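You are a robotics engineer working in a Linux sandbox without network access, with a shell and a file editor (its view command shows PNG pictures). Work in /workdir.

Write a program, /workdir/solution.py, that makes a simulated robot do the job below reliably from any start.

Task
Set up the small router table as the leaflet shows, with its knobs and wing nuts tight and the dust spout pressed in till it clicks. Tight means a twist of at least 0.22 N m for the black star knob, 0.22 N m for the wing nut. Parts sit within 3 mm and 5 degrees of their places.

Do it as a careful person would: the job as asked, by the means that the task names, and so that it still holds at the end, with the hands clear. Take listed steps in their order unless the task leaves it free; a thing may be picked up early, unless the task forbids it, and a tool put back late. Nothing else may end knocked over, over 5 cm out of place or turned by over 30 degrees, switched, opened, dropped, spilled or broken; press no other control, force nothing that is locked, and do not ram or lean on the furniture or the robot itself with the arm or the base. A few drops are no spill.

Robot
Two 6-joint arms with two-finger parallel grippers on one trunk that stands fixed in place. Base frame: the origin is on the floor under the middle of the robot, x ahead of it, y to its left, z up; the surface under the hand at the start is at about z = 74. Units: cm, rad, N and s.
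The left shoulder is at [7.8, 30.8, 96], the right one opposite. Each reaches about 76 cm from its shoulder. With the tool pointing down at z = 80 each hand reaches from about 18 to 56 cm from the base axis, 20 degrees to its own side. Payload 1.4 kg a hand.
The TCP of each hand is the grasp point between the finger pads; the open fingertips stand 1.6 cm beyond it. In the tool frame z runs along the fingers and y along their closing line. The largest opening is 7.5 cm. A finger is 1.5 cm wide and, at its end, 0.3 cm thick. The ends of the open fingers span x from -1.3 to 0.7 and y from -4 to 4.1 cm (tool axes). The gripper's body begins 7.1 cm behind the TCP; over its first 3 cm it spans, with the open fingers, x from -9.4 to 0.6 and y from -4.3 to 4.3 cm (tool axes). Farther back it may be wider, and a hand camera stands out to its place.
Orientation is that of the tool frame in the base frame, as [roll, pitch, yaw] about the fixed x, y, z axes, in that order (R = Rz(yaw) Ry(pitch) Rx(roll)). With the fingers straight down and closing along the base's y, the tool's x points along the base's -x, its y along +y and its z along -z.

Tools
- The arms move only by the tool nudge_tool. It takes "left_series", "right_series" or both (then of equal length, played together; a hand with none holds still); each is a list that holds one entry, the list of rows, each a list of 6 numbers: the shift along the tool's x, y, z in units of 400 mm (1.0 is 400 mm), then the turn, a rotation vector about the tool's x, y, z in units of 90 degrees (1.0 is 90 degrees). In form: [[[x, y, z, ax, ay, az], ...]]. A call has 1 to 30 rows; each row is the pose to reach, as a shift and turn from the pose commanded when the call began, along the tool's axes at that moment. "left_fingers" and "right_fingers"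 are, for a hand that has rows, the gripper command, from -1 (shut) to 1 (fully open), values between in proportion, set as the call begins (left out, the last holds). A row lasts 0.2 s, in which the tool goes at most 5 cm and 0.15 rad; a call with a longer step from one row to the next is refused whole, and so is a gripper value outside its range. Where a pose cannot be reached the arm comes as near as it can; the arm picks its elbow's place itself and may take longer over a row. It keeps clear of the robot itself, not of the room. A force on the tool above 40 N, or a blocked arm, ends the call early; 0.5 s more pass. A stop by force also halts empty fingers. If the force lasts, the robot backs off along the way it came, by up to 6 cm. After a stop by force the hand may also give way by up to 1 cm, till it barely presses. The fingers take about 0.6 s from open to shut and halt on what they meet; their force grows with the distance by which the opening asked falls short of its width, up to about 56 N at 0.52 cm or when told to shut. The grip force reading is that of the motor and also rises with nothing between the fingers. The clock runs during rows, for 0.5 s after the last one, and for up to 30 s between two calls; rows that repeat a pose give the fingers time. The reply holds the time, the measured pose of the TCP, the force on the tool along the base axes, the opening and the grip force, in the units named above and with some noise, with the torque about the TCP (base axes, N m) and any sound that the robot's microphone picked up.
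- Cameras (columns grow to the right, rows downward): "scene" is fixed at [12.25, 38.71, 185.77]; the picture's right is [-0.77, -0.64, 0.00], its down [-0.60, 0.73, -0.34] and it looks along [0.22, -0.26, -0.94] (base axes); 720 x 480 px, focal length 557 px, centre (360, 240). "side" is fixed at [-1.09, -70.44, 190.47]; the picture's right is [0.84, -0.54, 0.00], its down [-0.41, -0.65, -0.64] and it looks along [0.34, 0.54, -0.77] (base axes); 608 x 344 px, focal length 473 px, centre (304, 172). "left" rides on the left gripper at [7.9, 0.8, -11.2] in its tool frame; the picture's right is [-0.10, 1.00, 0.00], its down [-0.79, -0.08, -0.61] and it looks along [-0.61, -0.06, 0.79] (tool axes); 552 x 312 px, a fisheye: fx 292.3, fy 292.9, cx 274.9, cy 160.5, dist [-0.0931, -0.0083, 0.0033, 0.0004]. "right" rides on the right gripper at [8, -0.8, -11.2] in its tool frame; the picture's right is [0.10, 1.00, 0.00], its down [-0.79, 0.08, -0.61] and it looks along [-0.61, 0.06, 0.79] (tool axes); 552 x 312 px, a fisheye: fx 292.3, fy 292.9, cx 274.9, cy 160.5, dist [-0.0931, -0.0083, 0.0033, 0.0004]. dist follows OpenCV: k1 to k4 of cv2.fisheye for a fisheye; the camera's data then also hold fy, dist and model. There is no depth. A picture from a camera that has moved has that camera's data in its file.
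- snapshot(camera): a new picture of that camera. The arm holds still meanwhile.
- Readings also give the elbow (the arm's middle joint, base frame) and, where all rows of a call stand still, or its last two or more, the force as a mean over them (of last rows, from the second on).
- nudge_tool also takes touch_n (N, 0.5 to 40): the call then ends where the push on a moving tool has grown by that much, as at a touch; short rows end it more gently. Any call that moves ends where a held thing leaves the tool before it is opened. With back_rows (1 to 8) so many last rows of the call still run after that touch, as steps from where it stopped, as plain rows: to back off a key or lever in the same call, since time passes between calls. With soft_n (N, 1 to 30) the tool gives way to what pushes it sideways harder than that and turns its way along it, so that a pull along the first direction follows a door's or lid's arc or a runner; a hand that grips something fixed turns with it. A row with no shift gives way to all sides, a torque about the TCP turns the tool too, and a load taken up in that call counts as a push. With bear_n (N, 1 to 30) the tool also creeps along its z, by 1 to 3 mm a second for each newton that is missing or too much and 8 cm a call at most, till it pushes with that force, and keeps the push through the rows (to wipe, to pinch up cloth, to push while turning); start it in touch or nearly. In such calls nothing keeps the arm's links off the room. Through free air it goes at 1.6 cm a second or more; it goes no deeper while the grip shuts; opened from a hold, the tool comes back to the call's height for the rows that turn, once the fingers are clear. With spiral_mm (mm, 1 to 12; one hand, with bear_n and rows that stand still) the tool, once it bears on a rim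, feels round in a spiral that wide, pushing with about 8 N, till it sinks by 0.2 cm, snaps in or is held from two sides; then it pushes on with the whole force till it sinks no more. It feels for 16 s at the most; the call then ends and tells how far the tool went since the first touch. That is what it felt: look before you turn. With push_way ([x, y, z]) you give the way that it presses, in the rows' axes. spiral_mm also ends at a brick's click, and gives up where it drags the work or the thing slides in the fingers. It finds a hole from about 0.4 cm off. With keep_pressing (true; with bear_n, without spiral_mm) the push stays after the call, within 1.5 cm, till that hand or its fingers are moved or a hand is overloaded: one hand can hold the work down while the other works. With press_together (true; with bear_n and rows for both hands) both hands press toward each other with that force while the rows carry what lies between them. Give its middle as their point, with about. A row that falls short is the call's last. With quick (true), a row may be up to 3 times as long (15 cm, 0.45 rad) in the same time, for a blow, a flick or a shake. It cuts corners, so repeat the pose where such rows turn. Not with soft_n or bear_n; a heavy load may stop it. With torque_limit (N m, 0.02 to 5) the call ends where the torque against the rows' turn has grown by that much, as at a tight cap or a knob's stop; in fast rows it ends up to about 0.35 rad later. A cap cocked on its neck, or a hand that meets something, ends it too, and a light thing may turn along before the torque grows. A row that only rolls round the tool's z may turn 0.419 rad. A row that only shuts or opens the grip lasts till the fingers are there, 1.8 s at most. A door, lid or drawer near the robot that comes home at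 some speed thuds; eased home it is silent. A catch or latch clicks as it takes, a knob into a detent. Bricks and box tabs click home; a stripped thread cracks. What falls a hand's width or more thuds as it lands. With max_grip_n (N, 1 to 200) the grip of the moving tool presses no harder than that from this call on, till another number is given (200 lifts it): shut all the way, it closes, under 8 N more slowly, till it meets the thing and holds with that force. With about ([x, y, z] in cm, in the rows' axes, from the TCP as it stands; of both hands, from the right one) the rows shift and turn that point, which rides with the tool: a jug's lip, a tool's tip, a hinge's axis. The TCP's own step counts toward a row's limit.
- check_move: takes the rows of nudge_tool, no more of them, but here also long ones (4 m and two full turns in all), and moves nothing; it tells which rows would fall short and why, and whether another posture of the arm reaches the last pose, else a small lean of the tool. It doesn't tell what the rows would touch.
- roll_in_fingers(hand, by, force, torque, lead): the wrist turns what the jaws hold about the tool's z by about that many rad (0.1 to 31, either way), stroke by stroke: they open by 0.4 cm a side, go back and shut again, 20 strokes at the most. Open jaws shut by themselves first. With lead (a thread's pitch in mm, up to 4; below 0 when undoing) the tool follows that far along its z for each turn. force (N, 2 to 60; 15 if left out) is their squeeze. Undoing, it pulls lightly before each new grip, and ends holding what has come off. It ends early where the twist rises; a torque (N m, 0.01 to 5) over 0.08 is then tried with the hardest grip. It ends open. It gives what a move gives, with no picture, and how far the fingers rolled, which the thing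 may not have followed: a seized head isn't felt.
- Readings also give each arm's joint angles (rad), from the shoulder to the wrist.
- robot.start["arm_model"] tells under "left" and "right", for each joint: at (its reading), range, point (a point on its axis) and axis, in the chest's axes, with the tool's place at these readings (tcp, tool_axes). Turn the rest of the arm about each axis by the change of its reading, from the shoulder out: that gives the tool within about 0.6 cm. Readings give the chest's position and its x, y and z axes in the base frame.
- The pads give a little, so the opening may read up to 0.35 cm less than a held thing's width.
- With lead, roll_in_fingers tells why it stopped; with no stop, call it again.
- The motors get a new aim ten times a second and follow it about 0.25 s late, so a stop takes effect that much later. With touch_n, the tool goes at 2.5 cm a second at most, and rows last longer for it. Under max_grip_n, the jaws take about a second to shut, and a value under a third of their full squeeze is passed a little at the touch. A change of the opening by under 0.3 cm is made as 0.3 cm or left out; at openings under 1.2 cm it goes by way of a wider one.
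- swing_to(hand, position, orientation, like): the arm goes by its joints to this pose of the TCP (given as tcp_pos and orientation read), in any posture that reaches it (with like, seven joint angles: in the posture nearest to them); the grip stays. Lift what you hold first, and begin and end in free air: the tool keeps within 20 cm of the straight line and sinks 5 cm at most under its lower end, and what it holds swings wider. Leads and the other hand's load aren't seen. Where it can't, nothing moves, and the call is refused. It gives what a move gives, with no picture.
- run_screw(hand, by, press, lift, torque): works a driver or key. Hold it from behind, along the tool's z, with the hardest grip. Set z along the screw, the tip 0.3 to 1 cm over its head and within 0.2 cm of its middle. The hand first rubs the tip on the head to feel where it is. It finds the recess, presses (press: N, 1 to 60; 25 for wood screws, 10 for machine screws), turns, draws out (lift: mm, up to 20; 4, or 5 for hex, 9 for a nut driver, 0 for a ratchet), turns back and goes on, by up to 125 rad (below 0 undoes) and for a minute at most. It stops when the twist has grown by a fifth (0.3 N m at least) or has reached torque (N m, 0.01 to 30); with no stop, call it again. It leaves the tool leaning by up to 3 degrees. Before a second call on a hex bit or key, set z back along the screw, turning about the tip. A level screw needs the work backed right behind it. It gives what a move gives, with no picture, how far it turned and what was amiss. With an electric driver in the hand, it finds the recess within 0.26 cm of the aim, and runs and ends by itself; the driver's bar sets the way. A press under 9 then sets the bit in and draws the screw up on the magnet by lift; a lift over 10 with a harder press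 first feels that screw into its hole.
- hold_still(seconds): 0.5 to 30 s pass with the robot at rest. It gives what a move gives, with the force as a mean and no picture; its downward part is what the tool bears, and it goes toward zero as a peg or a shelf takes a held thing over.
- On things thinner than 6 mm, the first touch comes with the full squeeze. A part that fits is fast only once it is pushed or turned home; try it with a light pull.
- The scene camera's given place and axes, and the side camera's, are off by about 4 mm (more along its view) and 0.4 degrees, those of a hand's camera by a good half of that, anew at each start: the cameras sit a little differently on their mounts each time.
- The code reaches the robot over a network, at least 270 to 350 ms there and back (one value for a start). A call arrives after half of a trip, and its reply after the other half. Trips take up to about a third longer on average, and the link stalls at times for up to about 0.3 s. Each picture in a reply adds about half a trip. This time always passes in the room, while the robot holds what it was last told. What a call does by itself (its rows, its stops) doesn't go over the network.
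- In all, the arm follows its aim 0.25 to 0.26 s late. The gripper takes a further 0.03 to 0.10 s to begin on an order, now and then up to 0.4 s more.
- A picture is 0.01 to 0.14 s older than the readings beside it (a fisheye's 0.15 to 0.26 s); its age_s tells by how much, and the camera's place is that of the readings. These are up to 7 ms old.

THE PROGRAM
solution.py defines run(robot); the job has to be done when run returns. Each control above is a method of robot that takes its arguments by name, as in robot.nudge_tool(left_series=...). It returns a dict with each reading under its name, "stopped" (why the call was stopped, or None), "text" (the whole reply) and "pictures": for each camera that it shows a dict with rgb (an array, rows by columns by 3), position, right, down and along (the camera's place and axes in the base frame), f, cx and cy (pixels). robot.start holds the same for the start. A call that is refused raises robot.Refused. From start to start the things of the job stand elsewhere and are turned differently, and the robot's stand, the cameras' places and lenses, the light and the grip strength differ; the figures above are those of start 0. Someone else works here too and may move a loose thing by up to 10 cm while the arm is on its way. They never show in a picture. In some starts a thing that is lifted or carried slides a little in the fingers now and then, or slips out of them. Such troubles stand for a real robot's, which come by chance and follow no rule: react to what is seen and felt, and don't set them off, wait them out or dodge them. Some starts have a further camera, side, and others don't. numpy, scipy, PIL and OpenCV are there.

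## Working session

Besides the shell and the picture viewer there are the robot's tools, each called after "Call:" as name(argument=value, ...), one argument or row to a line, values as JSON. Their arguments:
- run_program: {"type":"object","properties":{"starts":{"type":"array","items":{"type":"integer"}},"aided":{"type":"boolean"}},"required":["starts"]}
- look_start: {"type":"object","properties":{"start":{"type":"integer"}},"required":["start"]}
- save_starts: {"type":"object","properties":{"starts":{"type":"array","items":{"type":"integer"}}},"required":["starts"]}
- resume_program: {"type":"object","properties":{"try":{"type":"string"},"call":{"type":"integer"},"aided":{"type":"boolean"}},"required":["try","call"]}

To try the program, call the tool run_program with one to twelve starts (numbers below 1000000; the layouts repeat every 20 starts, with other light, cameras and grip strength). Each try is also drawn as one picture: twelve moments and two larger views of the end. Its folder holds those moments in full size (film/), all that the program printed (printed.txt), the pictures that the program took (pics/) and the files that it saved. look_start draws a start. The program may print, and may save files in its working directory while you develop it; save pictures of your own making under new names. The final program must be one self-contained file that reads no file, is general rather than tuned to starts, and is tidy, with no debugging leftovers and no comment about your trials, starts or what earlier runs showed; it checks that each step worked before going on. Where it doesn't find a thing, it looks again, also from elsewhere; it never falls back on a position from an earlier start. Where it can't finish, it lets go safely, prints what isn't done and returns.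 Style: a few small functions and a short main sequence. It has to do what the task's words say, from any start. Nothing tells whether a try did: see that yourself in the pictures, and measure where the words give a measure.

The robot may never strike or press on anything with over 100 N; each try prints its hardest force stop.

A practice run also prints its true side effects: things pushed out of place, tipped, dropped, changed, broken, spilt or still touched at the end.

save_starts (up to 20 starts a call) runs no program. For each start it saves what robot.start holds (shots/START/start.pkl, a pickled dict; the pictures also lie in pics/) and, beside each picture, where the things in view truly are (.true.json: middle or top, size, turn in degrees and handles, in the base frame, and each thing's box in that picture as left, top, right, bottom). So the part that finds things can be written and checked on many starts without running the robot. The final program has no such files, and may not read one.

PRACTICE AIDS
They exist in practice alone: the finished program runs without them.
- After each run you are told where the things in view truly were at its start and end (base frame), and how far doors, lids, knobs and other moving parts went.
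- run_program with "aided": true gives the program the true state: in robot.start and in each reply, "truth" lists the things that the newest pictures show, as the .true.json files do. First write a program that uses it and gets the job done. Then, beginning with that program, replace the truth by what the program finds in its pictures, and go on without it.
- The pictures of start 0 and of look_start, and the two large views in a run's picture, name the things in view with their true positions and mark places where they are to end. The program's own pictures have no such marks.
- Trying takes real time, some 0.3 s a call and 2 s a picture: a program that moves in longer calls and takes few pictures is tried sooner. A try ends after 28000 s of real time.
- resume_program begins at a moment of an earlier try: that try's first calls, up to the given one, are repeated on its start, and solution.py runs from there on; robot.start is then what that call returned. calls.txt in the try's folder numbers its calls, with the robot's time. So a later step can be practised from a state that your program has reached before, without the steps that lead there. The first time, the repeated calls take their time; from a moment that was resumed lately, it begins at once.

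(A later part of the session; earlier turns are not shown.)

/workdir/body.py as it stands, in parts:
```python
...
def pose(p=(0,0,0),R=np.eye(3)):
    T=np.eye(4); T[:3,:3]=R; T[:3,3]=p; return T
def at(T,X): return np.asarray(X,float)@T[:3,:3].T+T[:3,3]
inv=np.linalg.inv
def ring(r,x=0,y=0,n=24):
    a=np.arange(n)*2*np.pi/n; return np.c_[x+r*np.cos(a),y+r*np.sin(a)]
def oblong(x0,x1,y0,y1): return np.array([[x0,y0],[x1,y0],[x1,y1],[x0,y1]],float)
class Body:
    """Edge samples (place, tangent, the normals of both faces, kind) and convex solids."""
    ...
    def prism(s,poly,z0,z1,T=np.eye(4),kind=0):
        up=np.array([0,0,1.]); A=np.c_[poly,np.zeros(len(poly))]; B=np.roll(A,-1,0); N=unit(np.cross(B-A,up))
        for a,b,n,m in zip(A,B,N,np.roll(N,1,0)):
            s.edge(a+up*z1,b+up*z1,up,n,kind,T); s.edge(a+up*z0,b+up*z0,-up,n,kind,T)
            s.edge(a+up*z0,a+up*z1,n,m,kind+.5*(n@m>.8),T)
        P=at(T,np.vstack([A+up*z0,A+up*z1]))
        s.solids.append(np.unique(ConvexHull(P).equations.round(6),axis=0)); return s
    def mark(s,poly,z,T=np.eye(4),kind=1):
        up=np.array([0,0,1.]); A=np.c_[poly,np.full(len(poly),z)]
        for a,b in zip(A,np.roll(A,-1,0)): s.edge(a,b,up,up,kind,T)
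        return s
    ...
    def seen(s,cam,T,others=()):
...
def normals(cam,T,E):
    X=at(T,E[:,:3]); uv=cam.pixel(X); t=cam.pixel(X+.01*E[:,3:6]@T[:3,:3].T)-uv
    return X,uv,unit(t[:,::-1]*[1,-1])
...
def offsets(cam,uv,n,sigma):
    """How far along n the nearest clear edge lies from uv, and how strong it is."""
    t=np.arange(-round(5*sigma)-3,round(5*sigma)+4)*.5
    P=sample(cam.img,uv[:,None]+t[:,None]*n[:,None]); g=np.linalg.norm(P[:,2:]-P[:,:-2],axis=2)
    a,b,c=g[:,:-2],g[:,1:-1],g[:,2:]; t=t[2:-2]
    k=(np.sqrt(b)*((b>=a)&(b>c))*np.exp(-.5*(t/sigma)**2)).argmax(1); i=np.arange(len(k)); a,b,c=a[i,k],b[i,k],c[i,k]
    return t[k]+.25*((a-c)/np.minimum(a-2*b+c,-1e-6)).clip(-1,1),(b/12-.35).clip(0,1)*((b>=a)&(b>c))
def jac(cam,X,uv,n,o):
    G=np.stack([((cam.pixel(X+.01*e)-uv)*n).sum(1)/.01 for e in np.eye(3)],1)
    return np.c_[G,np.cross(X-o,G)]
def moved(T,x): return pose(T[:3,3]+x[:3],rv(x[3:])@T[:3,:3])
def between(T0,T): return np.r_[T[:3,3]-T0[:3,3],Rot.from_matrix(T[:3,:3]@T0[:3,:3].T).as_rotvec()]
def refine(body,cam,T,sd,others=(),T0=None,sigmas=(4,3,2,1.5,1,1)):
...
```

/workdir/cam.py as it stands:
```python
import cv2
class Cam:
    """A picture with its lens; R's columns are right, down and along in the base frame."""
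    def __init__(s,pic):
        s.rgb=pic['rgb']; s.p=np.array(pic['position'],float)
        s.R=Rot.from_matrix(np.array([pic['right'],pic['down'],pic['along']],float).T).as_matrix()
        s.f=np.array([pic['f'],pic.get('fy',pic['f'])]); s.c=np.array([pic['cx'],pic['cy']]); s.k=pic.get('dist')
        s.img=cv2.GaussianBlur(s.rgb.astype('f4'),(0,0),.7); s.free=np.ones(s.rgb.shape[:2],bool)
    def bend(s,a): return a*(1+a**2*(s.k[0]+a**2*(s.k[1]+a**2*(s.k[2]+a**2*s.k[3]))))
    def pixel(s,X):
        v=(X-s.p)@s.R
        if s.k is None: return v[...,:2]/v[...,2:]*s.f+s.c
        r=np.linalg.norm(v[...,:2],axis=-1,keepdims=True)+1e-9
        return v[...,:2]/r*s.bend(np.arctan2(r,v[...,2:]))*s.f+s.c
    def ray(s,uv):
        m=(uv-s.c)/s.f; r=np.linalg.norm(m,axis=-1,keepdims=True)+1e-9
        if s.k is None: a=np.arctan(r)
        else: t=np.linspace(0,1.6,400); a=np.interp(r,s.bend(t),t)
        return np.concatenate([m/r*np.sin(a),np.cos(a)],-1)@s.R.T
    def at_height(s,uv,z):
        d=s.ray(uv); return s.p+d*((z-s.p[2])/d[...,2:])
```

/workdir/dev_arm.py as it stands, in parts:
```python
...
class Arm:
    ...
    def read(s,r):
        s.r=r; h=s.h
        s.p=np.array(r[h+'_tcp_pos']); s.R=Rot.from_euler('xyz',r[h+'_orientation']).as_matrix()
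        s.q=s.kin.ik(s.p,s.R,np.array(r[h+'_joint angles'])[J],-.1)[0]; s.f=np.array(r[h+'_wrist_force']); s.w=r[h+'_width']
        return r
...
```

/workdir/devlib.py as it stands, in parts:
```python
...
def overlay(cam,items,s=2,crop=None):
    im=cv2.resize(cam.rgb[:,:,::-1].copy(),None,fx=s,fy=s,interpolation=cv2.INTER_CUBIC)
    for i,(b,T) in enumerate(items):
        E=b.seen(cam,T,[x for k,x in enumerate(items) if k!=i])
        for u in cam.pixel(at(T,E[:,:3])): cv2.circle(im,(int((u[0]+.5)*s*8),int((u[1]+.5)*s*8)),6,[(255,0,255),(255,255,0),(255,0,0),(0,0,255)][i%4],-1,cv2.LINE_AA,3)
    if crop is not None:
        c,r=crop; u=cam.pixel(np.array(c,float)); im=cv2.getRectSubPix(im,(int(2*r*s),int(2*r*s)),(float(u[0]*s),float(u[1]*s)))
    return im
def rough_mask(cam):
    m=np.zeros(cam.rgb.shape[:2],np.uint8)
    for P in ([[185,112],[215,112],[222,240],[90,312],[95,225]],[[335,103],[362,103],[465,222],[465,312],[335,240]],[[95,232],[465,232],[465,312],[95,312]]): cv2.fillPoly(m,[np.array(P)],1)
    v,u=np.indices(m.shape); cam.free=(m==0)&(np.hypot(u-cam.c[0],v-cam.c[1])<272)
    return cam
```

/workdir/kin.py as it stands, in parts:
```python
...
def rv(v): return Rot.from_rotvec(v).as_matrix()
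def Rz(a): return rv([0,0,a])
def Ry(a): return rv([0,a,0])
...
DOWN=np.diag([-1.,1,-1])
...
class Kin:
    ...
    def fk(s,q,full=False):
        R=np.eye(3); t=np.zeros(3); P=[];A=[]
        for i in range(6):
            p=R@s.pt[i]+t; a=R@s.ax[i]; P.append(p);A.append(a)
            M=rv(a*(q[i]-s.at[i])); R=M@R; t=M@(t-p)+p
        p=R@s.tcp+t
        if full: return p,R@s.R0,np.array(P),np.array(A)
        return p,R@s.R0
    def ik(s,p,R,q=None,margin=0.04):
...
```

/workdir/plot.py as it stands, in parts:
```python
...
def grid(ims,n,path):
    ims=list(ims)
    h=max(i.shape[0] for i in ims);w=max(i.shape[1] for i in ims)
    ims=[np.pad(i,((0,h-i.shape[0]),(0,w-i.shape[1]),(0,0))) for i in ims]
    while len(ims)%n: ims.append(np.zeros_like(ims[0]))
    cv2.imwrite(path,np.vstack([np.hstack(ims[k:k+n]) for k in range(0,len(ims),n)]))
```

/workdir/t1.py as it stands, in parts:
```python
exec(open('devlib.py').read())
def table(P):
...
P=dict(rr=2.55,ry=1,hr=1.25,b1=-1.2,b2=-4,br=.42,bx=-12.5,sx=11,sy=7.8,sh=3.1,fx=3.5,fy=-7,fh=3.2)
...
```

View /workdir/view/t9.png

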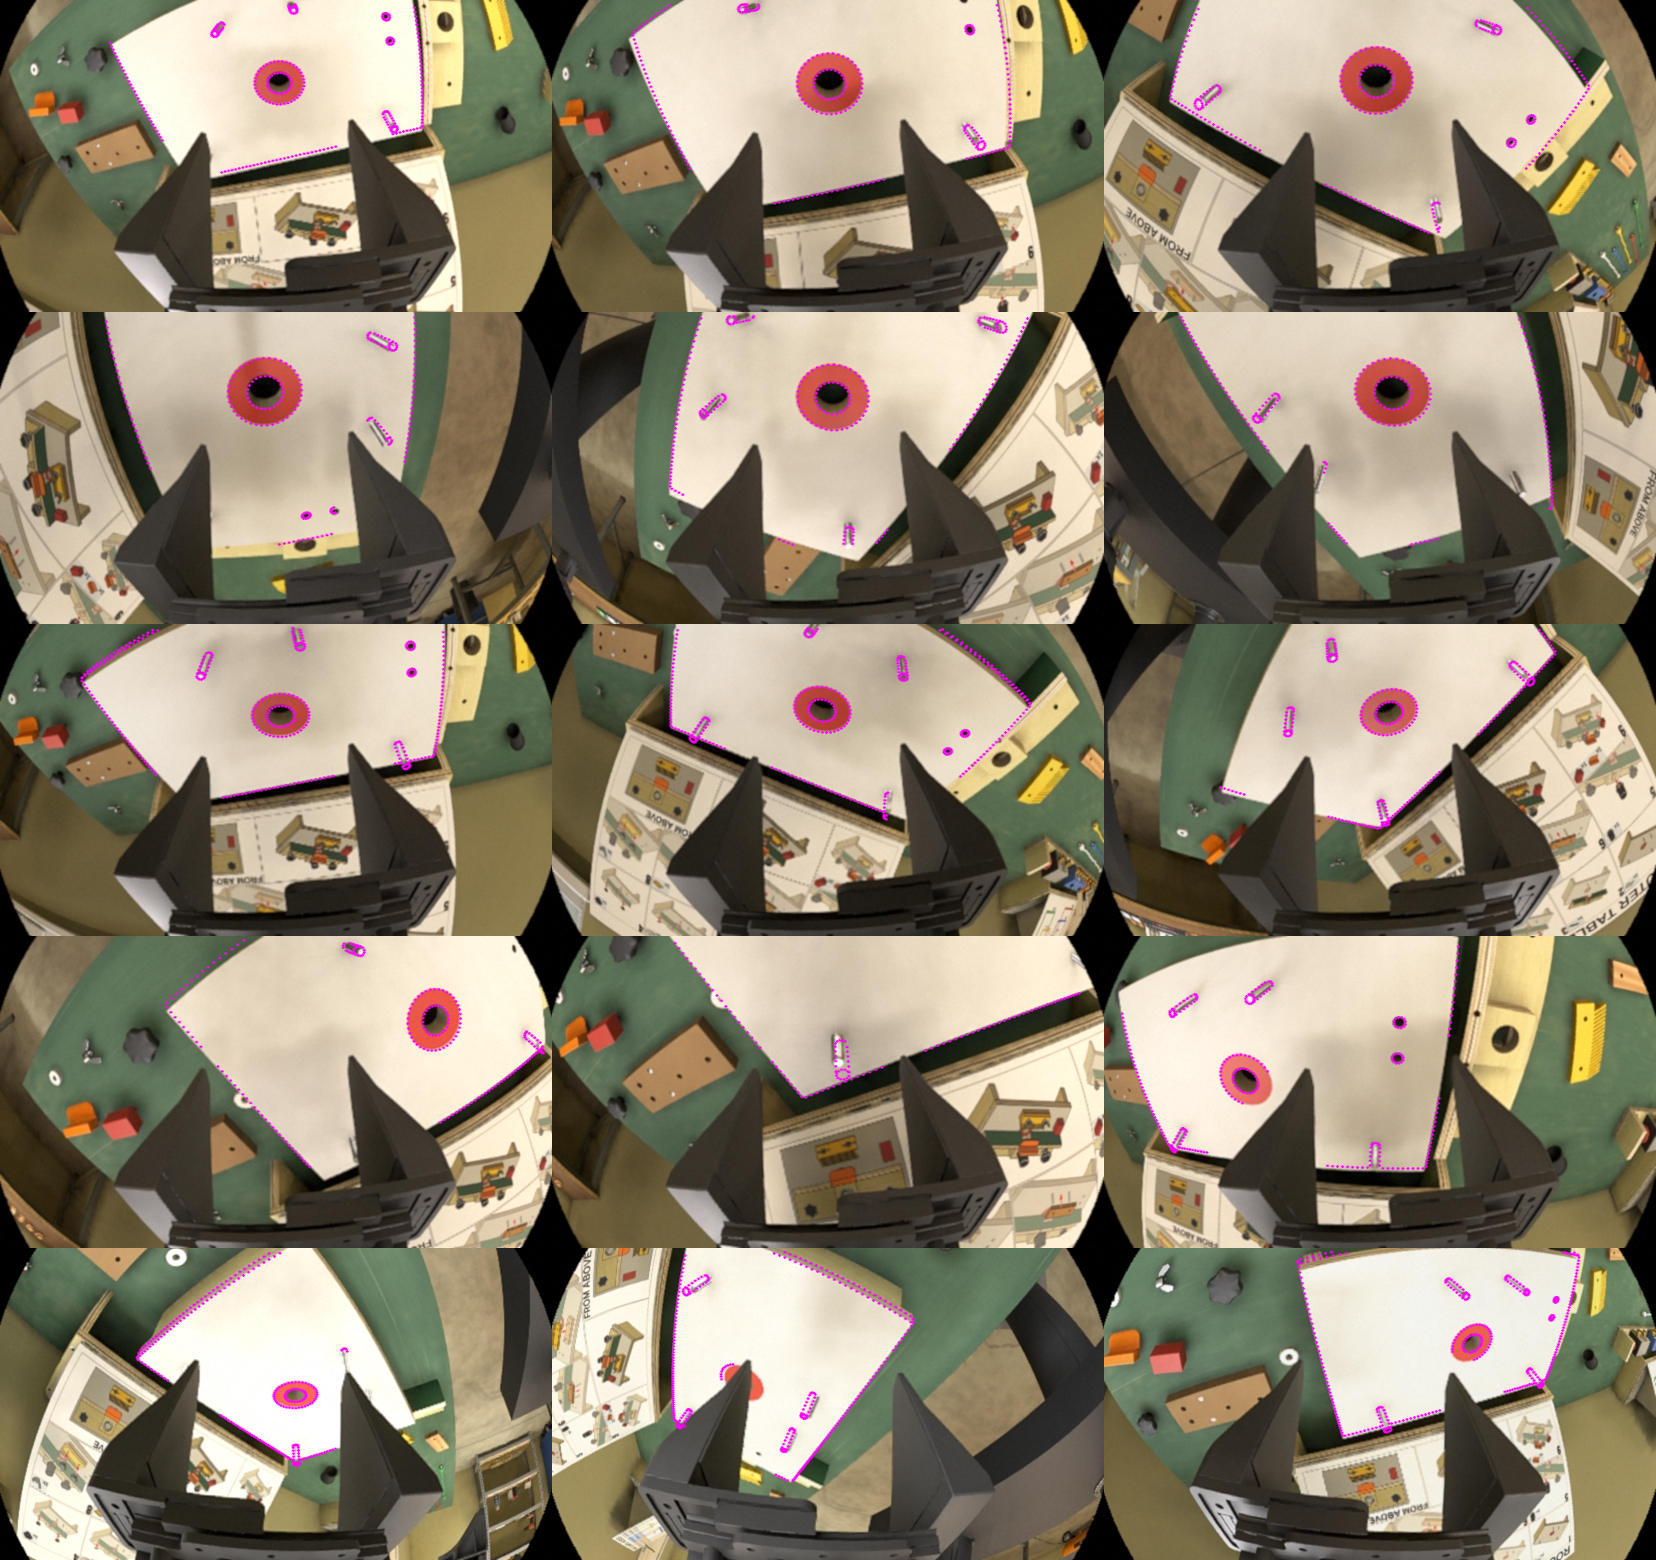

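```bash
cd /workdir; cat > ba.py <<'E'
exec(open('devlib.py').read())
def bundle(make,P,free,views,sigmas=(5,4,3,2,2,1.5,1,1),intr=False,sd=(2,2,2,.2,.2,.2),verbose=True,sel=None):
    """views: dicts cam,T,key(camera id),T0"""
    keys=sorted({v['key'] for v in views}) if intr else []
    ni=4; npar=len(free)+ni*len(keys); tot=np.zeros(npar)
    for sigma in sigmas:
        b=make(P); b.E=np.c_[b.E,np.arange(len(b.E))]
        dE=[]
        for k in free:
            b2=make({**P,k:P[k]+1e-4}); dE.append((b2.E[:,:3]-b.E[:,:3])/1e-4 if len(b2.E)==len(b.E) else 0*b.E[:,:3])
        rows=[]
        for v in views:
            cam,T=v['cam'],v['T']; E=b.seen(cam,T,v.get('others',()))
            if sel: E=E[sel(E)]
            if len(E)<8: rows.append(None); continue
            X,uv,n=normals(cam,T,E); d,w=offsets(cam,uv,n,sigma); A=jac(cam,X,uv,n,T[:3,3]); idx=E[:,-1].astype(int)
            B=np.zeros((len(E),npar))
            for i in range(len(free)): B[:,i]=((dE[i][idx]@T[:3,:3].T)*A[:,:3]).sum(1)
            if intr:
                o=len(free)+ni*keys.index(v['key']); m=(uv-cam.c); r2=((m/cam.f)**2).sum(1)
                B[:,o]=(m*n).sum(1); B[:,o+1:o+3]=n*100; B[:,o+3]=(m*n).sum(1)*r2
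            rows.append([A,B,d,w,np.zeros(6),E])
        y=np.zeros(npar); 
        for it in range(4):
            S=np.diag(np.r_[np.full(len(free),4.),np.full(npar-len(free),1/.05**2)]); g=np.zeros(npar); keep=[]
            for v,r in zip(views,rows):
                if r is None: keep.append(None); continue
                A,B,d,w,x,E=r; u=w/(1+((d-A@x-B@y)/(.5*sigma))**2)**2; W=np.diag(1/np.square(v.get('sd',sd))); e=between(v.get('T0',v['T']),v['T'])
                Hi=inv((A.T*u)@A+W); AB=(A.T*u)@B; ga=A.T@(u*d)-W@e
                S+=(B.T*u)@B-AB.T@Hi@AB; g+=B.T@(u*d)-AB.T@Hi@ga; keep.append((Hi,AB,ga))
            y=np.linalg.solve(S,g)
            for r,k in zip(rows,keep):
                if r: r[4]=k[0]@(k[2]-k[1]@y)
        tot+=y
        for i,k in enumerate(free): P[k]=P[k]+y[i]
        for v,r in zip(views,rows):
            if r is None: v['q']=0; continue
            v['T']=moved(v['T'],r[4]); res=r[2]-r[0]@r[4]-r[1]@y; v['q']=(r[3]*(np.abs(res)<.8)).mean(); v['res']=(r[5],res,r[3]); v['H']=inv(keep[views.index(v)][0]) if False else None
            if intr:
                o=len(free)+ni*keys.index(v['key']); c=v['cam']; c.f=c.f*(1+y[o]); c.c=c.c+100*y[o+1:o+3]; c.k=np.array(c.k)+[y[o+3],0,0,0]
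    if verbose:
        C=np.sqrt(np.diag(inv(S)))*.4
        print(' '.join(f'{k}={P[k]:.3f}({C[i]:.3f})' for i,k in enumerate(free)),'| q',np.round(np.mean([v['q'] for v in views]),3))
        for i,k in enumerate(keys): print(k,(tot[len(free)+ni*i:][:ni]*100).round(2),(C[len(free)+ni*i:][:ni]*100).round(2))
    return P
E
cat > t2.py <<'E'
exec(open('ba.py').read())
src=open('t1.py').read().split("if __name__")[0].split('\n',1)[1]; exec(src)
def table(P):
    b=Body(.5).prism(oblong(-16,16,-11,11),-.01,0); b.E=b.E[b.E[:,2]==0]
    b.mark(ring(P['rr'],0,P['ry'],40),P['rz']).mark(ring(P['hr'],0,P['ry']),P['rz'])
    for y in (P['b1'],P['b2']): b.mark(ring(P['br'],P['bx'],y,12),0)
    for x in (-1,1):
        b.prism(ring(P['sr'],x*P['sx'],P['sy'],12),0,P['sh']); b.prism(ring(P['fr'],x*P['fx'],P['fy'],12),0,P['fh'])
    return b
P.update(rz=0,sr=.4,fr=.3,sy=7.6,sh=2.7,fh=3.0)
F=pickle.load(open('tablefits.pkl','rb')); V=[]
for st in (1,3,7,9):
    _,PP,T=pickle.load(open(f'runs/006_start{st}/log.pkl','rb'))
    for i,p in enumerate(PP):
        if (st,i) in F: V.append(dict(cam=rough_mask(Cam(p['pic'])),T=F[st,i][0],key=(st,p['h']),p=p,Tt=F[st,i][2],i=i))
bundle(table,P,list(P),V,sigmas=(6,6,5,5,4,4,3,3,2,2,1.5,1,1),intr=True)
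bundle(table,P,list(P),V,sigmas=(6,5,4,3,2,1.5,1,1),intr=True)
for v in V[:30]:
    C=v['Tt']@inv(v['T']); print(v['key'],v['i'],f"{v['q']:.2f}",at(C,v['p']['p'])-v['p']['p'],np.degrees(Rot.from_matrix(C[:3,:3]).as_rotvec()))
grid([overlay(v['cam'],[(table(P),v['T'])],1.5) for v in V if v['key']==(9,'left')][:6],2,'view/a.png')
E
time python3 t2.py
```

```text
rr=2.574(0.001) ry=0.397(0.003) hr=1.251(0.001) b1=-1.805(0.005) b2=-4.599(0.005) br=0.376(0.002) bx=-12.476(0.003) sx=10.992(0.003) sy=7.149(0.005) sh=2.603(0.006) fx=3.512(0.002) fy=-7.672(0.003) fh=2.948(0.007) rz=-0.021(0.005) sr=0.406(0.002) fr=0.237(0.001) | q 0.886
(1, 'left') [-0.23  0.26 -1.35 -0.17] [0.11 0.25 0.3  0.1 ]
(1, 'right') [ 0.03  1.05 -1.1   0.06] [0.19 0.71 0.87 0.23]
(3, 'left') [-0.01  0.93 -0.15  0.1 ] [0.12 0.27 0.33 0.1 ]
(3, 'right') [ 0.61 -0.22  0.4  -0.49] [0.2  0.77 0.97 0.26]
(7, 'left') [ 0.02  0.7  -0.18  0.09] [0.12 0.25 0.32 0.11]
(7, 'right') [ 0.54  0.53 -0.41 -0.33] [0.15 0.8  0.85 0.21]
(9, 'left') [-0.01  0.65 -0.28 -0.  ] [0.12 0.26 0.32 0.11]
(9, 'right') [ 0.59 -1.42  2.09  0.12] [0.18 0.81 0.96 0.23]
rr=2.573(0.001) ry=0.397(0.003) hr=1.250(0.001) b1=-1.806(0.005) b2=-4.598(0.005) br=0.376(0.002) bx=-12.475(0.003) sx=10.992(0.003) sy=7.149(0.005) sh=2.601(0.006) fx=3.512(0.002) fy=-7.673(0.003) fh=2.949(0.007) rz=-0.021(0.005) sr=0.406(0.002) fr=0.237(0.001) | q 0.885
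(1, 'left') [-0.01 -0.02 -0.04  0.  ] [0.11 0.25 0.3  0.1 ]
(1, 'right') [-0.05 -0.04  0.11 -0.03] [0.19 0.71 0.88 0.23]
(3, 'left') [-0.01 -0.03  0.05  0.01] [0.12 0.27 0.33 0.1 ]
(3, 'right') [ 0.    0.41  0.06 -0.05] [0.2  0.77 0.97 0.26]
(7, 'left') [-0.02  0.01 -0.01 -0.02] [0.12 0.25 0.33 0.11]
(7, 'right') [-0.02 -0.08  0.05  0.06] [0.15 0.8  0.86 0.21]
(9, 'left') [-0.    0.02  0.01  0.01] [0.12 0.26 0.32 0.11]
(9, 'right') [-0.02  0.1  -0.23 -0.01] [0.18 0.81 0.96 0.23]
(1, 'left') 0 0.94 [ 0.01  0.25 -0.08] [-1.19 -0.78 -0.4 ]
(1, 'left') 1 0.94 [ 0.16  0.02 -0.03] [-1.64 -1.34 -0.64]
(1, 'left') 2 0.96 [-0.16  0.26  0.08] [-1.19 -1.08 -0.37]
(1, 'left') 3 0.87 [-0.31 -0.01  0.29] [-1.53 -1.22 -0.51]
(1, 'left') 4 0.91 [ 0.2  -0.   -0.04] [-1.39 -0.8  -0.42]
(1, 'left') 5 0.91 [ 0.06 -0.38 -0.03] [-1.68 -0.87 -0.75]
(1, 'left') 6 0.92 [-0.06  0.01  0.06] [-1.03 -0.68 -0.81]
(1, 'left') 7 0.94 [-0.23  0.22  0.17] [-0.66 -1.16 -0.85]
(1, 'left') 8 0.91 [ 0.05 -0.16  0.09] [-0.75 -1.12 -1.2 ]
(1, 'left') 9 0.90 [ 0.25 -0.24 -0.16] [-2.08 -0.56 -0.36]
(1, 'left') 10 0.64 [-3.32  0.21  2.46] [ 3.53 -7.05  2.34]
(1, 'left') 11 0.87 [0.   0.31 0.02] [-0.92 -1.17 -0.43]
(1, 'left') 12 0.94 [-0.17  0.39  0.03] [-0.72 -1.47 -0.23]
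(1, 'right') 48 0.83 [ 0.18  0.43 -0.63] [-1.17 -1.87  1.69]
(1, 'right') 49 0.84 [-0.03  0.52 -0.32] [-0.67 -2.59  1.11]
(1, 'right') 50 0.87 [ 0.15  0.33 -0.54] [-0.96 -2.42  1.57]
(3, 'left') 0 0.90 [ 0.05 -0.43  0.17] [-0.98 -5.11 -0.07]
(3, 'left') 1 0.93 [ 0.09 -0.54 -0.04] [-1.23 -5.51 -0.31]
(3, 'left') 2 0.91 [-0.29 -0.25 -0.23] [-0.57 -5.07 -0.15]
(3, 'left') 3 0.83 [-0.29 -0.23  0.15] [-0.46 -4.84 -0.23]
(3, 'left') 4 0.90 [ 0.04 -0.61 -0.18] [-1.74 -5.22 -0.05]
(3, 'left') 5 0.89 [-0.02 -1.    0.24] [-2.35 -5.33 -0.17]
(3, 'left') 6 0.91 [ 0.17 -0.38  0.61] [-1.12 -5.52  0.05]
(3, 'left') 7 0.96 [-0.02 -0.18  0.59] [-0.74 -5.31  0.13]
(3, 'left') 8 0.88 [ 0.09 -0.52  0.71] [-1.68 -5.25 -0.22]
(3, 'left') 9 1.00 [-0.33 -0.51 -0.42] [-2.02 -4.86  0.24]
(3, 'left') 10 0.84 [ 0.2   0.27 -0.2 ] [ 0.14 -5.57 -0.  ]
(3, 'right') 46 0.93 [-1.16  0.46 -0.05] [-0.1  -2.02 -3.89]
(3, 'right') 47 0.85 [-0.8  -0.03  0.05] [ 0.6  -1.8  -4.46]
(3, 'right') 48 0.88 [-0.74  0.9  -0.12] [-0.18 -2.05 -3.95]
real	0m7.845s
user	0m7.667s
sys	0m0.319s
```

```bash
cd /workdir; cat >> t2.py <<'E'
out=[]
for v in V:
    T,q,H=refine(table(P),v['cam'],v['T'],[2,2,2,.2,.2,.2],sigmas=(1,1))
    out.append(dict(key=v['key'],i=v['i'],T=T,q=q,H=H,Tt=v['Tt'],camp=v['cam'].p,camR=v['cam'].R,p=v['p']['p'],R=v['p']['R'],jq=v['p']['q'],cq=v['p']['cq']))
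pickle.dump(out,open('tablefits2.pkl','wb'))
E
sed -i 's/,intr=True)/,intr=False)/' t2.py; python3 t2.py | head -2
cat > t3.py <<'E'
exec(open('devlib.py').read())
from scipy.optimize import least_squares
O=pickle.load(open('tablefits2.pkl','rb'))
def run(mode,show=False):
  tot=[]
  for st in (1,3,7,9):
    k=Kin(pickle.load(open(f'shots/{st}/start.pkl','rb')),'left')
    V=[o for o in O if o['key']==(st,'left') and o['q']>.8 and np.sqrt(np.diag(inv(o['H'])))[3:].max()<.012]
    def errs(x):
        out=[]
        for o in V:
            q=o['jq']; dq=x[:6].copy()
            p,R,P,A=k.fk(q,True)
            if 'b' in mode: dq+=x[18:24]*np.sign(o['cq']-q)*.1
            if 'f' in mode:
                tq=np.cross(A,P[3]*.5+p*.5-P)[:,2]/50; dq+=x[24:30]*tq*.3
            Tn=pose(p,R); M=inv(Tn)@pose(o['camp'],o['camR'])
            p2,R2=k.fk(q+dq); C=pose(p2,R2)@moved(M,x[6:12])
            Tt=moved(o['Tt'],x[12:18]); Tt[2,3]+=.2
            pred=pose(o['camp'],o['camR'])@inv(C)@Tt
            e=between(o['T'],pred)
            Cc=pred@inv(o['T']); out.append((e,at(Cc,o['p'])-o['p']))
        return out
    sd=np.r_[[.06]*6,[.2]*3,[.005]*3,.5,.5,.3,.002,.002,.01,[.1]*12]
    def res(x): return np.r_[np.concatenate([np.linalg.cholesky(inv(inv(o['H'])*.25+np.diag([.03]*3+[.001]*3)**2)).T@e for o,(e,_) in zip(V,errs(x))]),x/sd]
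    r=least_squares(res,np.zeros(30),loss='soft_l1',x_scale=sd); x=r.x
    E=errs(x); a=np.array([np.r_[t*10,e[3:]*1000] for e,t in E])
    print(mode,st,len(V),'cost',round(r.cost),'rms mm/mrad',np.sqrt((a**2).mean(0)),'dq',x[:6]*1000,'\n     cam',x[6:9],x[9:12]*1000,'tab',x[12:15],'b',x[18:24]*100,'f',x[24:30]*300)
    if show: print(a)
run('');run('b');run('f');run('bf')
E
python3 t3.py
```

```text
rr=2.573(0.001) ry=0.398(0.003) hr=1.251(0.001) b1=-1.804(0.005) b2=-4.600(0.005) br=0.376(0.002) bx=-12.475(0.003) sx=10.999(0.003) sy=7.153(0.005) sh=2.597(0.006) fx=3.509(0.002) fy=-7.672(0.003) fh=2.961(0.006) rz=-0.017(0.004) sr=0.406(0.002) fr=0.237(0.001) | q 0.883
rr=2.573(0.001) ry=0.396(0.003) hr=1.250(0.001) b1=-1.805(0.005) b2=-4.599(0.005) br=0.376(0.002) bx=-12.474(0.003) sx=10.998(0.003) sy=7.152(0.005) sh=2.598(0.006) fx=3.510(0.002) fy=-7.673(0.003) fh=2.965(0.006) rz=-0.015(0.004) sr=0.407(0.002) fr=0.237(0.001) | q 0.884
 1 12 cost 84 rms mm/mrad [0.38 0.85 0.58 2.56 3.29 2.86] dq [-15.79  -0.06 -12.37  -8.2  -25.13 -28.38] 
     cam [-0.13  0.13 -0.43] [-0.8  -1.05 -0.68] tab [0.64 0.13 0.36] b [0. 0. 0. 0. 0. 0.] f [0. 0. 0. 0. 0. 0.]
 3 11 cost 75 rms mm/mrad [0.59 1.42 0.41 2.91 2.47 2.75] dq [  1.73  10.03 -33.77 -65.29   1.6   -2.53] 
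     cam [0.   0.19 0.19] [-2.86 -4.42 -0.77] tab [ 2.32 -0.23  0.05] b [0. 0. 0. 0. 0. 0.] f [0. 0. 0. 0. 0. 0.]
 7 11 cost 94 rms mm/mrad [0.69 0.95 1.07 2.72 3.54 3.38] dq [-11.79   8.81 -26.57  69.96 -22.94   4.12] 
     cam [ 0.16  0.16 -0.16] [-0.   -4.24 -0.92] tab [-1.13  0.05  0.89] b [0. 0. 0. 0. 0. 0.] f [0. 0. 0. 0. 0. 0.]
 9 12 cost 87 rms mm/mrad [2.26 1.09 1.29 4.76 2.27 2.  ] dq [ -3.05  -3.84  15.09  36.3  -14.62   2.59] 
     cam [ 0.33 -0.05 -0.17] [-1.05 -2.68  0.38] tab [-1.42 -0.09  0.03] b [0. 0. 0. 0. 0. 0.] f [0. 0. 0. 0. 0. 0.]
b 1 12 cost 51 rms mm/mrad [0.34 0.56 0.43 1.13 2.49 2.41] dq [-14.65   7.17  -8.05  -9.98 -26.39 -27.  ] 
     cam [-0.12  0.14 -0.54] [ 0.32 -3.38 -0.7 ] tab [0.44 0.08 0.17] b [-0.96 -1.75 -0.96 -2.03 -2.57 -1.29] f [0. 0. 0. 0. 0. 0.]
b 3 11 cost 60 rms mm/mrad [0.57 1.18 0.42 1.73 1.52 2.09] dq [  3.73  14.07 -25.53 -72.06   0.37   0.4 ] 
     cam [-0.05  0.17  0.15] [-3.87 -4.84 -0.8 ] tab [ 2.21 -0.31 -0.3 ] b [-1.08 -0.62 -0.5  -1.84 -1.36 -1.01] f [0. 0. 0. 0. 0. 0.]
b 7 11 cost 46 rms mm/mrad [0.41 0.55 0.64 1.52 2.27 1.4 ] dq [-10.67   7.95  -4.72  51.96 -20.83   4.75] 
     cam [ 0.08  0.14 -0.06] [ 0.82 -4.56 -1.2 ] tab [-1.23  0.05  0.23] b [-2.59 -1.13  1.29 -1.8  -1.93 -1.48] f [0. 0. 0. 0. 0. 0.]
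b 9 12 cost 64 rms mm/mrad [2.02 1.2  1.34 2.48 2.3  2.19] dq [ -1.75   1.99  18.53  28.24 -14.07   4.45] 
     cam [ 0.29 -0.05 -0.52] [-0.93 -1.07  0.21] tab [-1.42 -0.11  0.03] b [-1.82 -1.9  -0.08 -2.09 -2.7  -0.73] f [0. 0. 0. 0. 0. 0.]
f 1 12 cost 82 rms mm/mrad [0.4  0.83 0.6  2.56 3.24 2.88] dq [-15.85   4.69 -22.15  -8.69 -24.53 -28.58] 
     cam [-0.11  0.13 -0.18] [-0.63 -0.23 -0.66] tab [0.72 0.13 0.06] b [-0.  0.  0. -0. -0. -0.] f [  0.     2.81 -14.96 -17.68 -14.32   7.73]
f 3 11 cost 75 rms mm/mrad [0.59 1.38 0.4  2.66 2.49 2.75] dq [  2.66   4.68 -26.7  -65.14   1.38  -1.28] 
     cam [-0.    0.19  0.17] [-3.1  -4.38 -0.82] tab [ 2.23 -0.26  0.09] b [-0.  0.  0. -0. -0. -0.] f [ 0.   -3.42  7.61  4.32  1.42  8.14]
f 7 11 cost 91 rms mm/mrad [0.7  0.91 1.   2.71 2.9  3.41] dq [-11.9   17.41 -24.48  70.02 -22.72   3.7 ] 
     cam [ 0.16  0.17 -0.03] [ 0.33 -3.12 -0.95] tab [-1.06  0.07  0.72] b [ 0. -0. -0.  0.  0.  0.] f [ -0.     7.3   11.13 -34.3  -35.51  -4.08]
f 9 12 cost 85 rms mm/mrad [2.24 1.06 1.28 4.8  1.94 2.  ] dq [ -3.36  -1.62  11.39  38.16 -14.51   2.2 ] 
     cam [ 0.34 -0.05 -0.03] [-0.79 -2.51  0.42] tab [-1.39 -0.08 -0.1 ] b [-0.  0. -0.  0.  0. -0.] f [  0.     0.7   -1.33 -22.25  -6.97   3.52]
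bf 1 12 cost 45 rms mm/mrad [0.28 0.52 0.46 1.08 1.87 2.29] dq [-14.5    6.34 -18.23  -7.33 -26.22 -26.75] 
     cam [-0.11  0.14 -0.19] [ 0.59 -3.79 -0.68] tab [ 0.51  0.06 -0.11] b [-0.79 -2.03 -1.22 -2.79 -2.48 -1.54] f [  0.    -1.89 -14.41 -40.21  15.34   5.16]
bf 3 11 cost 58 rms mm/mrad [0.62 1.09 0.42 1.48 1.57 2.09] dq [  4.97   0.64 -20.7  -69.76   0.7    1.75] 
     cam [-0.06  0.17  0.17] [-3.74 -4.87 -0.88] tab [ 2.08 -0.33 -0.18] b [-1.07 -0.59 -0.61 -2.04 -1.53 -1.02] f [ 0.   -9.29  1.62  1.47 11.84  8.54]
bf 7 11 cost 39 rms mm/mrad [0.25 0.48 0.58 1.97 1.29 1.47] dq [ -9.87   7.36 -18.53  56.71 -20.77   6.19] 
     cam [0.09 0.16 0.17] [ 0.46 -5.97 -1.19] tab [-1.14  0.01  0.13] b [-2.44 -1.29  1.23 -2.72 -2.07 -1.55] f [ -0.    -2.12 -14.37 -57.75  40.53  -0.29]
bf 9 12 cost 55 rms mm/mrad [1.83 1.07 1.7  2.47 2.06 2.13] dq [ -2.18   1.   -11.65  27.88 -13.01   3.51] 
     cam [ 0.34 -0.05 -0.25] [-0.84 -0.54  0.37] tab [-1.32 -0.1  -0.29] b [-1.39 -2.29  0.73 -2.96 -2.56 -0.9 ] f [ -0.    -6.11 -52.08 -35.2  -14.22   6.14]
```

```bash
cd /workdir
cat > dev_arm.py <<'E'
import pickle
LOG=[]; OUT=open('log.txt','w')
np.set_printoptions(precision=2,suppress=True,linewidth=170)
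def log(*a): print(*a,file=OUT,flush=True)
def logR(R): return Rot.from_matrix(R).as_rotvec()
class Arm:
    def __init__(s,robot,h):
        s.robot=robot; s.h=h; s.kin=Kin(robot.start,h); s.q=s.kin.at.copy(); s.read(robot.start)
        s.bias=np.zeros(6); s.way=np.zeros(6)
        s.sync()
    def lag(s,q,way):
        r=26.4*np.sin(q[1])+25.2*np.sin(q[1]+q[2]-.24)+2-24
        return s.bias+np.where(way>0,[6,17+.5*r,15,24,16,16],np.where(way<0,[-6,-22-.8*r,-21,-23,-16,-16],[0,-2.5-.15*r,-3,0,0,0]))/1000
    def read(s,r):
        s.r=r; h=s.h
        s.p=np.array(r[h+'_tcp_pos']); s.R=Rot.from_euler('xyz',r[h+'_orientation']).as_matrix()
        s.q=s.kin.ik(s.p,s.R,np.array(r[h+'_joint angles'])[J],-.1)[0]; s.f=np.array(r[h+'_wrist_force']); s.w=r[h+'_width']
        return r
    def sync(s):
        s.cp,s.cR,s.cq=s.p,s.R,s.q
        s.read(s.robot.swing_to(hand=s.h,position=s.p.tolist(),orientation=Rot.from_matrix(s.R).as_euler('xyz').tolist()))
    def send(s,cqs,**kw):
        poses=[]; prev=s.cq
        for q in cqs:
            q=np.clip(q,s.kin.rng[:,0]+.004,s.kin.rng[:,1]-.004)
            p0,R0=s.kin.fk(prev); p1,R1=s.kin.fk(q)
            n=int(max(np.linalg.norm(p1-p0)/4.7,np.linalg.norm(logR(R0.T@R1))/.14))+1
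            poses+=[prev+(q-prev)*k/n for k in range(1,n+1)]; prev=q
        if 'fingers' in kw: kw[s.h+'_fingers']=kw.pop('fingers')
        for i in range(0,len(poses),30):
            ch=[s.kin.fk(q) for q in poses[i:i+30]]
            rows=[np.r_[s.cR.T@(p-s.cp)/40,logR(s.cR.T@R)/(np.pi/2)].tolist() for p,R in ch]
            s.read(s.robot.nudge_tool(**{s.h+'_series':[rows]},**kw)); s.cp,s.cR=ch[-1]; s.cq=poses[i:i+30][-1]
            odd=[(k,v) for k,v in s.r.items() if 'reach' in k]
            if s.r['stopped'] or odd: log('STOP',s.r['stopped'],odd); s.sync(); return False
        return True
    def follow(s,qs,tag='',hold=1,**kw):
        q0=s.q; prev=s.q; way=np.zeros(6); out=[]; run=np.zeros(6)
        for q in qs:
            d=q-prev; mv=np.abs(d)>.001
            run=np.where(mv&(np.sign(d)!=way),0,run)+d*mv
            way=np.where(mv,np.sign(d),way); prev=np.where(mv,q,prev)
            out.append(q+s.lag(q,way))
        ok=s.send(out+[out[-1]]*hold,**kw); s.way=way
        s.note(tag,q0,qs[-1],way,run)
    def note(s,tag,q0,want,way,run=None):
        LOG.append(dict(h=s.h,tag=tag,q0=q0,want=want,cq=s.cq,q=s.q,way=way,run=run,t=s.r['time_s'],f=s.f,err=s.p-s.kin.fk(want)[0]))
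    def line(s,p,R,step=4):
        w=logR(R@s.R.T); d=p-s.p; n=int(1.5*max(np.linalg.norm(d)/step,np.linalg.norm(w)/0.12))+2
        qs=[];q=s.q
        for k in range(1,n+1):
            t=k/n; t=t*t*(3-2*t)
            q=s.kin.ik(s.p+d*t,rv(w*t)@s.R,q)[0]; qs.append(q)
        return qs
    def go(s,p,R,n=1,**kw):
        for i in range(n): s.follow(s.line(p,R),tag='go%d'%i,**kw)
E
cat > main.py <<'E'
PICS=[]
def run(robot):
    try: work(robot)
    finally: pickle.dump((LOG,PICS,robot.start['truth']),open('log.pkl','wb'))
def snap(a,tag,cam=None):
    cam=cam or a.h
    s=a.robot.snapshot(camera=cam); PICS.append(dict(tag=tag,h=cam,pic=s['pictures'][cam],p=a.p,R=a.R,q=a.q,cq=a.cq,w=a.w,truth=s.get('truth')))
def work(robot):
    L=Arm(robot,'left'); Rr=Arm(robot,'right')
    tb=[t for t in robot.start['truth']['things'] if 'small' in t['name']][0]['centre'] if isinstance(robot.start['truth'],dict) else [t for t in robot.start['truth'] if 'small' in t['name']][0]['centre']
    mode={46.2:'A',48.6:'B',51.5:'C',46.9:'D',49.9:'A',46.4:'B',45.7:'C',49.6:'D'}[tb[0]]
    log(mode)
    L.go(np.array([tb[0]-8,tb[1],90.]),DOWN)
    for f in (1,.4,-.2,-.7,-1,1):
        L.send([L.cq]*3,fingers=f); snap(L,'fingers')
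    rng=np.random.default_rng(1)
    for k in range(22):
        p=np.array([44,30,90.5])+rng.uniform(-1,1,3)*[6,12,1]; R=Rz(rng.uniform(-.6,.6))@DOWN
        if k%2: p=L.p+rng.normal(size=3)*.4; R=L.R
        want=L.kin.ik(p,R,L.q)[0]
        if mode=='A':
            L.go(p,R)
            for it in range(3):
                e=want-L.q; way=np.where(np.abs(e)>.001,np.sign(e),0); q0=L.q
                cq=np.where(way==0,L.q+L.lag(L.q,0*way),np.where(way==L.way,L.cq+e,want+L.lag(want,way)-way*.002))
                L.send([cq]*2); L.way=way; L.note('fix%d'%it,q0,want,way)
        if mode in 'BD':
            way=np.array([1,1,1,1,1,1]) if mode=='B' else np.array([1,1,1,-1,1,1]); corr=0
            if k%2==0: L.go(p,R)
            for it in range(3):
                q0=L.q; back=want-way*.008+L.lag(want,-way)+corr; end=want+L.lag(want,way)+corr
                L.send([back,back,end-way*.008,end-way*.003,end,end]); L.note('fix%d'%it,q0,want,way); corr=corr+want-L.q
        if mode=='C':
            corr=0
            if k%2==0: L.go(p,R)
            for it in range(3):
                q0=L.q; way=np.array([1,1,-1,-1,1,1]); mid=want+L.lag(want,0*way)+corr
                A=(L.lag(want,way)-L.lag(want,-way))/2
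                L.send([mid+(A*a+way*.004*a)*(-1)**i for i,a in enumerate([1.4,1.4,1.3,1.25,1.2,1.1,1,.9,.7,0])],quick=True); L.note('fix%d'%it,q0,want,way); corr=corr+want-L.q
    L.go(np.array([28,22,98.]),DOWN)
    Rr.go(np.array([30,-12,100.]),Rz(1.5)@Ry(-.8)@DOWN)
    Rr.go(np.array([31,8,102.]),Rz(1.5)@Ry(-.8)@DOWN)
    for yaw in (0,1.5,-1.5):
        L.go(np.array([28,22,98.]),Rz(yaw)@DOWN); snap(L,'side','right'); PICS[-1]['other']=(Rr.p,Rr.R)
E
cat kin.py dev_arm.py main.py > solution.py; (for i in $(seq 1 12); do sleep 15; top -bn1 | head -12 | tail -10; done > /tmp/top.txt 2>&1 &) 
```

```text
(no output)
```

Call:
run_program(
  starts=[0,3,4,5],
  aided=true,
)

```text
start 0: the program ran to its end; ended at 173 s after 113 calls; force stops 0; side effects: none; picture: runs/007_start0/film.png
truly, at the start (base frame, cm): small router table middle [46.2, 12.2, 79.6], turned -87.0 degrees; router fence middle [43.1, 36.5, 76.4], turned 0.0 degrees; orange bit guard middle [55.1, -30.9, 75.3], turned 141.0 degrees; red stop block middle [37.9, -12.8, 75.8], turned -45.0 degrees; wooden riser middle [34.7, 46.5, 74.6], turned -21.0 degrees; yellow featherboard middle [51.5, 57.8, 74.6], turned 5.0 degrees; thick white washer middle [44.6, -14.5, 74.4], turned -84.0 degrees; thick white washer middle [69.5, -16.1, 74.4], turned -118.0 degrees; black dust spout middle [61.8, 51.1, 75.9], turned 178.0 degrees; black star knob middle [37.5, -27.7, 75.3], turned 117.0 degrees; wing nut middle [37.4, -19.2, 74.7], turned 59.0 degrees; black star knob middle [45.5, -31.2, 75.3], turned -180.0 degrees; wing nut middle [30.5, -14.4, 74.7], turned 149.0 degrees
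truly, at the end (base frame, cm): small router table middle [46.2, 12.2, 79.6], turned -87.0 degrees; router fence middle [43.1, 36.5, 76.4], turned 0.0 degrees; orange bit guard middle [55.1, -30.9, 75.3], turned 141.0 degrees; red stop block middle [37.9, -12.8, 75.8], turned -45.0 degrees; wooden riser middle [34.7, 46.5, 74.6], turned -21.0 degrees; yellow featherboard middle [51.5, 57.8, 74.6], turned 5.0 degrees; thick white washer middle [44.6, -14.5, 74.4], turned -84.0 degrees; thick white washer middle [69.5, -16.1, 74.4], turned -118.0 degrees; black dust spout middle [61.8, 51.1, 75.9], turned 178.0 degrees; black star knob middle [37.5, -27.7, 75.3], turned 117.0 degrees; wing nut middle [37.4, -19.2, 74.7], turned 59.0 degrees; black star knob middle [45.5, -31.2, 75.3], turned -180.0 degrees; wing nut middle [30.5, -14.4, 74.7], turned 149.0 degrees; router table leaflet middle [69.3, 12.0, 96.3], turned -90.0 degrees

start 3: the program ran to its end; ended at 238 s after 102 calls; force stops 0; side effects: none; picture: runs/007_start3/film.png
truly, at the start (base frame, cm): small router table middle [48.6, 16.2, 79.6], turned -87.0 degrees; router fence middle [48.8, 40.9, 76.4], turned 2.0 degrees; orange bit guard middle [48.4, -14.7, 75.3], turned 61.0 degrees; red stop block middle [60.9, -26.9, 75.8], turned 64.0 degrees; wooden riser middle [38.2, 69.0, 74.6], turned 130.0 degrees; yellow featherboard middle [57.3, 54.0, 74.6], turned -85.0 degrees; thick white washer middle [40.6, -16.1, 74.4], turned -98.0 degrees; thick white washer middle [35.6, -6.0, 74.4], turned 91.0 degrees; black dust spout middle [39.8, 50.4, 75.9], turned -20.0 degrees; black star knob middle [45.0, -6.4, 75.3], turned -84.0 degrees; wing nut middle [32.8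, -0.5, 74.7], turned 109.0 degrees; black star knob middle [45.8, -26.5, 75.3], turned -122.0 degrees; wing nut middle [37.3, -26.1, 74.7], turned -76.0 degrees
truly, at the end (base frame, cm): small router table middle [48.6, 16.2, 79.6], turned -87.0 degrees; router fence middle [48.8, 40.9, 76.4], turned 2.0 degrees; orange bit guard middle [48.4, -14.7, 75.3], turned 61.0 degrees; red stop block middle [60.9, -26.9, 75.8], turned 64.0 degrees; wooden riser middle [38.2, 69.0, 74.6], turned 130.0 degrees; yellow featherboard middle [57.3, 54.0, 74.6], turned -85.0 degrees; thick white washer middle [40.6, -16.1, 74.4], turned -98.0 degrees; thick white washer middle [35.6, -6.0, 74.4], turned 91.0 degrees; black dust spout middle [39.8, 50.4, 75.9], turned -20.0 degrees; black star knob middle [45.0, -6.4, 75.3], turned -84.0 degrees; wing nut middle [32.8, -0.5, 74.7], turned 109.0 degrees; black star knob middle [45.8, -26.5, 75.3], turned -122.0 degrees; wing nut middle [37.3, -26.1, 74.7], turned -76.0 degrees

start 4: the program ran to its end; ended at 270 s after 102 calls; force stops 0; side effects: none; picture: runs/007_start4/film.png
truly, at the start (base frame, cm): small router table middle [51.5, 16.6, 79.6], turned -91.0 degrees; router fence middle [48.6, 41.9, 76.4], turned -5.0 degrees; orange bit guard middle [37.5, -27.2, 75.3], turned -175.0 degrees; red stop block middle [45.1, -14.0, 75.8], turned 114.0 degrees; wooden riser middle [40.9, 63.2, 74.6], turned 108.0 degrees; yellow featherboard middle [50.7, 60.2, 74.6], turned -88.0 degrees; thick white washer middle [57.0, -27.6, 74.4], turned -100.0 degrees; thick white washer middle [36.1, 19.5, 74.4], turned 126.0 degrees; black dust spout middle [65.9, 56.3, 75.9], turned -128.0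 degrees; black star knob middle [48.7, -20.9, 75.3], turned -116.0 degrees; wing nut middle [38.6, -12.5, 74.7], turned 2.0 degrees; black star knob middle [41.3, -4.6, 75.3], turned 2.0 degrees; wing nut middle [40.9, -21.7, 74.7], turned 91.0 degrees
truly, at the end (base frame, cm): small router table middle [51.5, 16.6, 79.6], turned -91.0 degrees; router fence middle [48.6, 41.9, 76.4], turned -5.0 degrees; orange bit guard middle [37.5, -27.2, 75.3], turned -175.0 degrees; red stop block middle [45.1, -14.0, 75.8], turned 114.0 degrees; wooden riser middle [40.9, 63.2, 74.6], turned 108.0 degrees; yellow featherboard middle [50.7, 60.2, 74.6], turned -88.0 degrees; thick white washer middle [57.0, -27.6, 74.4], turned -100.0 degrees; thick white washer middle [36.1, 19.5, 74.4], turned 126.0 degrees; black dust spout middle [65.9, 56.3, 75.9], turned -128.0 degrees; black star knob middle [48.7, -20.9, 75.3], turned -116.0 degrees; wing nut middle [38.6, -12.5, 74.7], turned 2.0 degrees; black star knob middle [41.3, -4.6, 75.3], turned 2.0 degrees; wing nut middle [40.9, -21.7, 74.7], turned 91.0 degrees

start 5: the program ran to its end; ended at 216 s after 102 calls; force stops 0; side effects: none; picture: runs/007_start5/film.png
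truly, at the start (base frame, cm): small router table middle [46.9, 14.6, 79.6], turned -91.0 degrees; router fence middle [52.7, 44.1, 76.4], turned 16.0 degrees; orange bit guard middle [49.0, -24.0, 75.3], turned 162.0 degrees; red stop block middle [64.0, -16.7, 75.4], turned -139.0 degrees; wooden riser middle [40.0, 66.8, 74.6], turned 121.0 degrees; yellow featherboard middle [50.6, 60.9, 74.6], turned 76.0 degrees; thick white washer middle [36.7, -21.1, 74.4], turned -146.0 degrees; thick white washer middle [43.2, -11.3, 74.4], turned 144.0 degrees; black dust spout middle [66.4, 59.8, 75.9], turned -80.0 degrees; black star knob middle [37.6, -7.9, 75.3], turned 1.0 degrees; wing nut middle [30.4, 8.1, 74.7], turned 87.0 degrees; black star knob middle [61.0, -27.3, 75.3], turned -76.0 degrees; wing nut middle [72.1, -11.5, 74.7], turned -131.0 degrees
truly, at the end (base frame, cm): small router table middle [46.9, 14.6, 79.6], turned -91.0 degrees; router fence middle [52.7, 44.1, 76.4], turned 16.0 degrees; orange bit guard middle [49.0, -24.0, 75.3], turned 162.0 degrees; red stop block middle [64.0, -16.7, 75.4], turned -139.0 degrees; wooden riser middle [40.0, 66.8, 74.6], turned 121.0 degrees; yellow featherboard middle [50.6, 60.9, 74.6], turned 76.0 degrees; thick white washer middle [36.7, -21.1, 74.4], turned -146.0 degrees; thick white washer middle [43.2, -11.3, 74.4], turned 144.0 degrees; black dust spout middle [66.4, 59.8, 75.9], turned -80.0 degrees; black star knob middle [37.6, -7.9, 75.3], turned 1.0 degrees; wing nut middle [30.4, 8.1, 74.7], turned 87.0 degrees; black star knob middle [61.0, -27.3, 75.3], turned -76.0 degrees; wing nut middle [72.1, -11.5, 74.7], turned -131.0 degrees; router table leaflet middle [74.3, 17.0, 96.3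], turned -90.0 degrees
```

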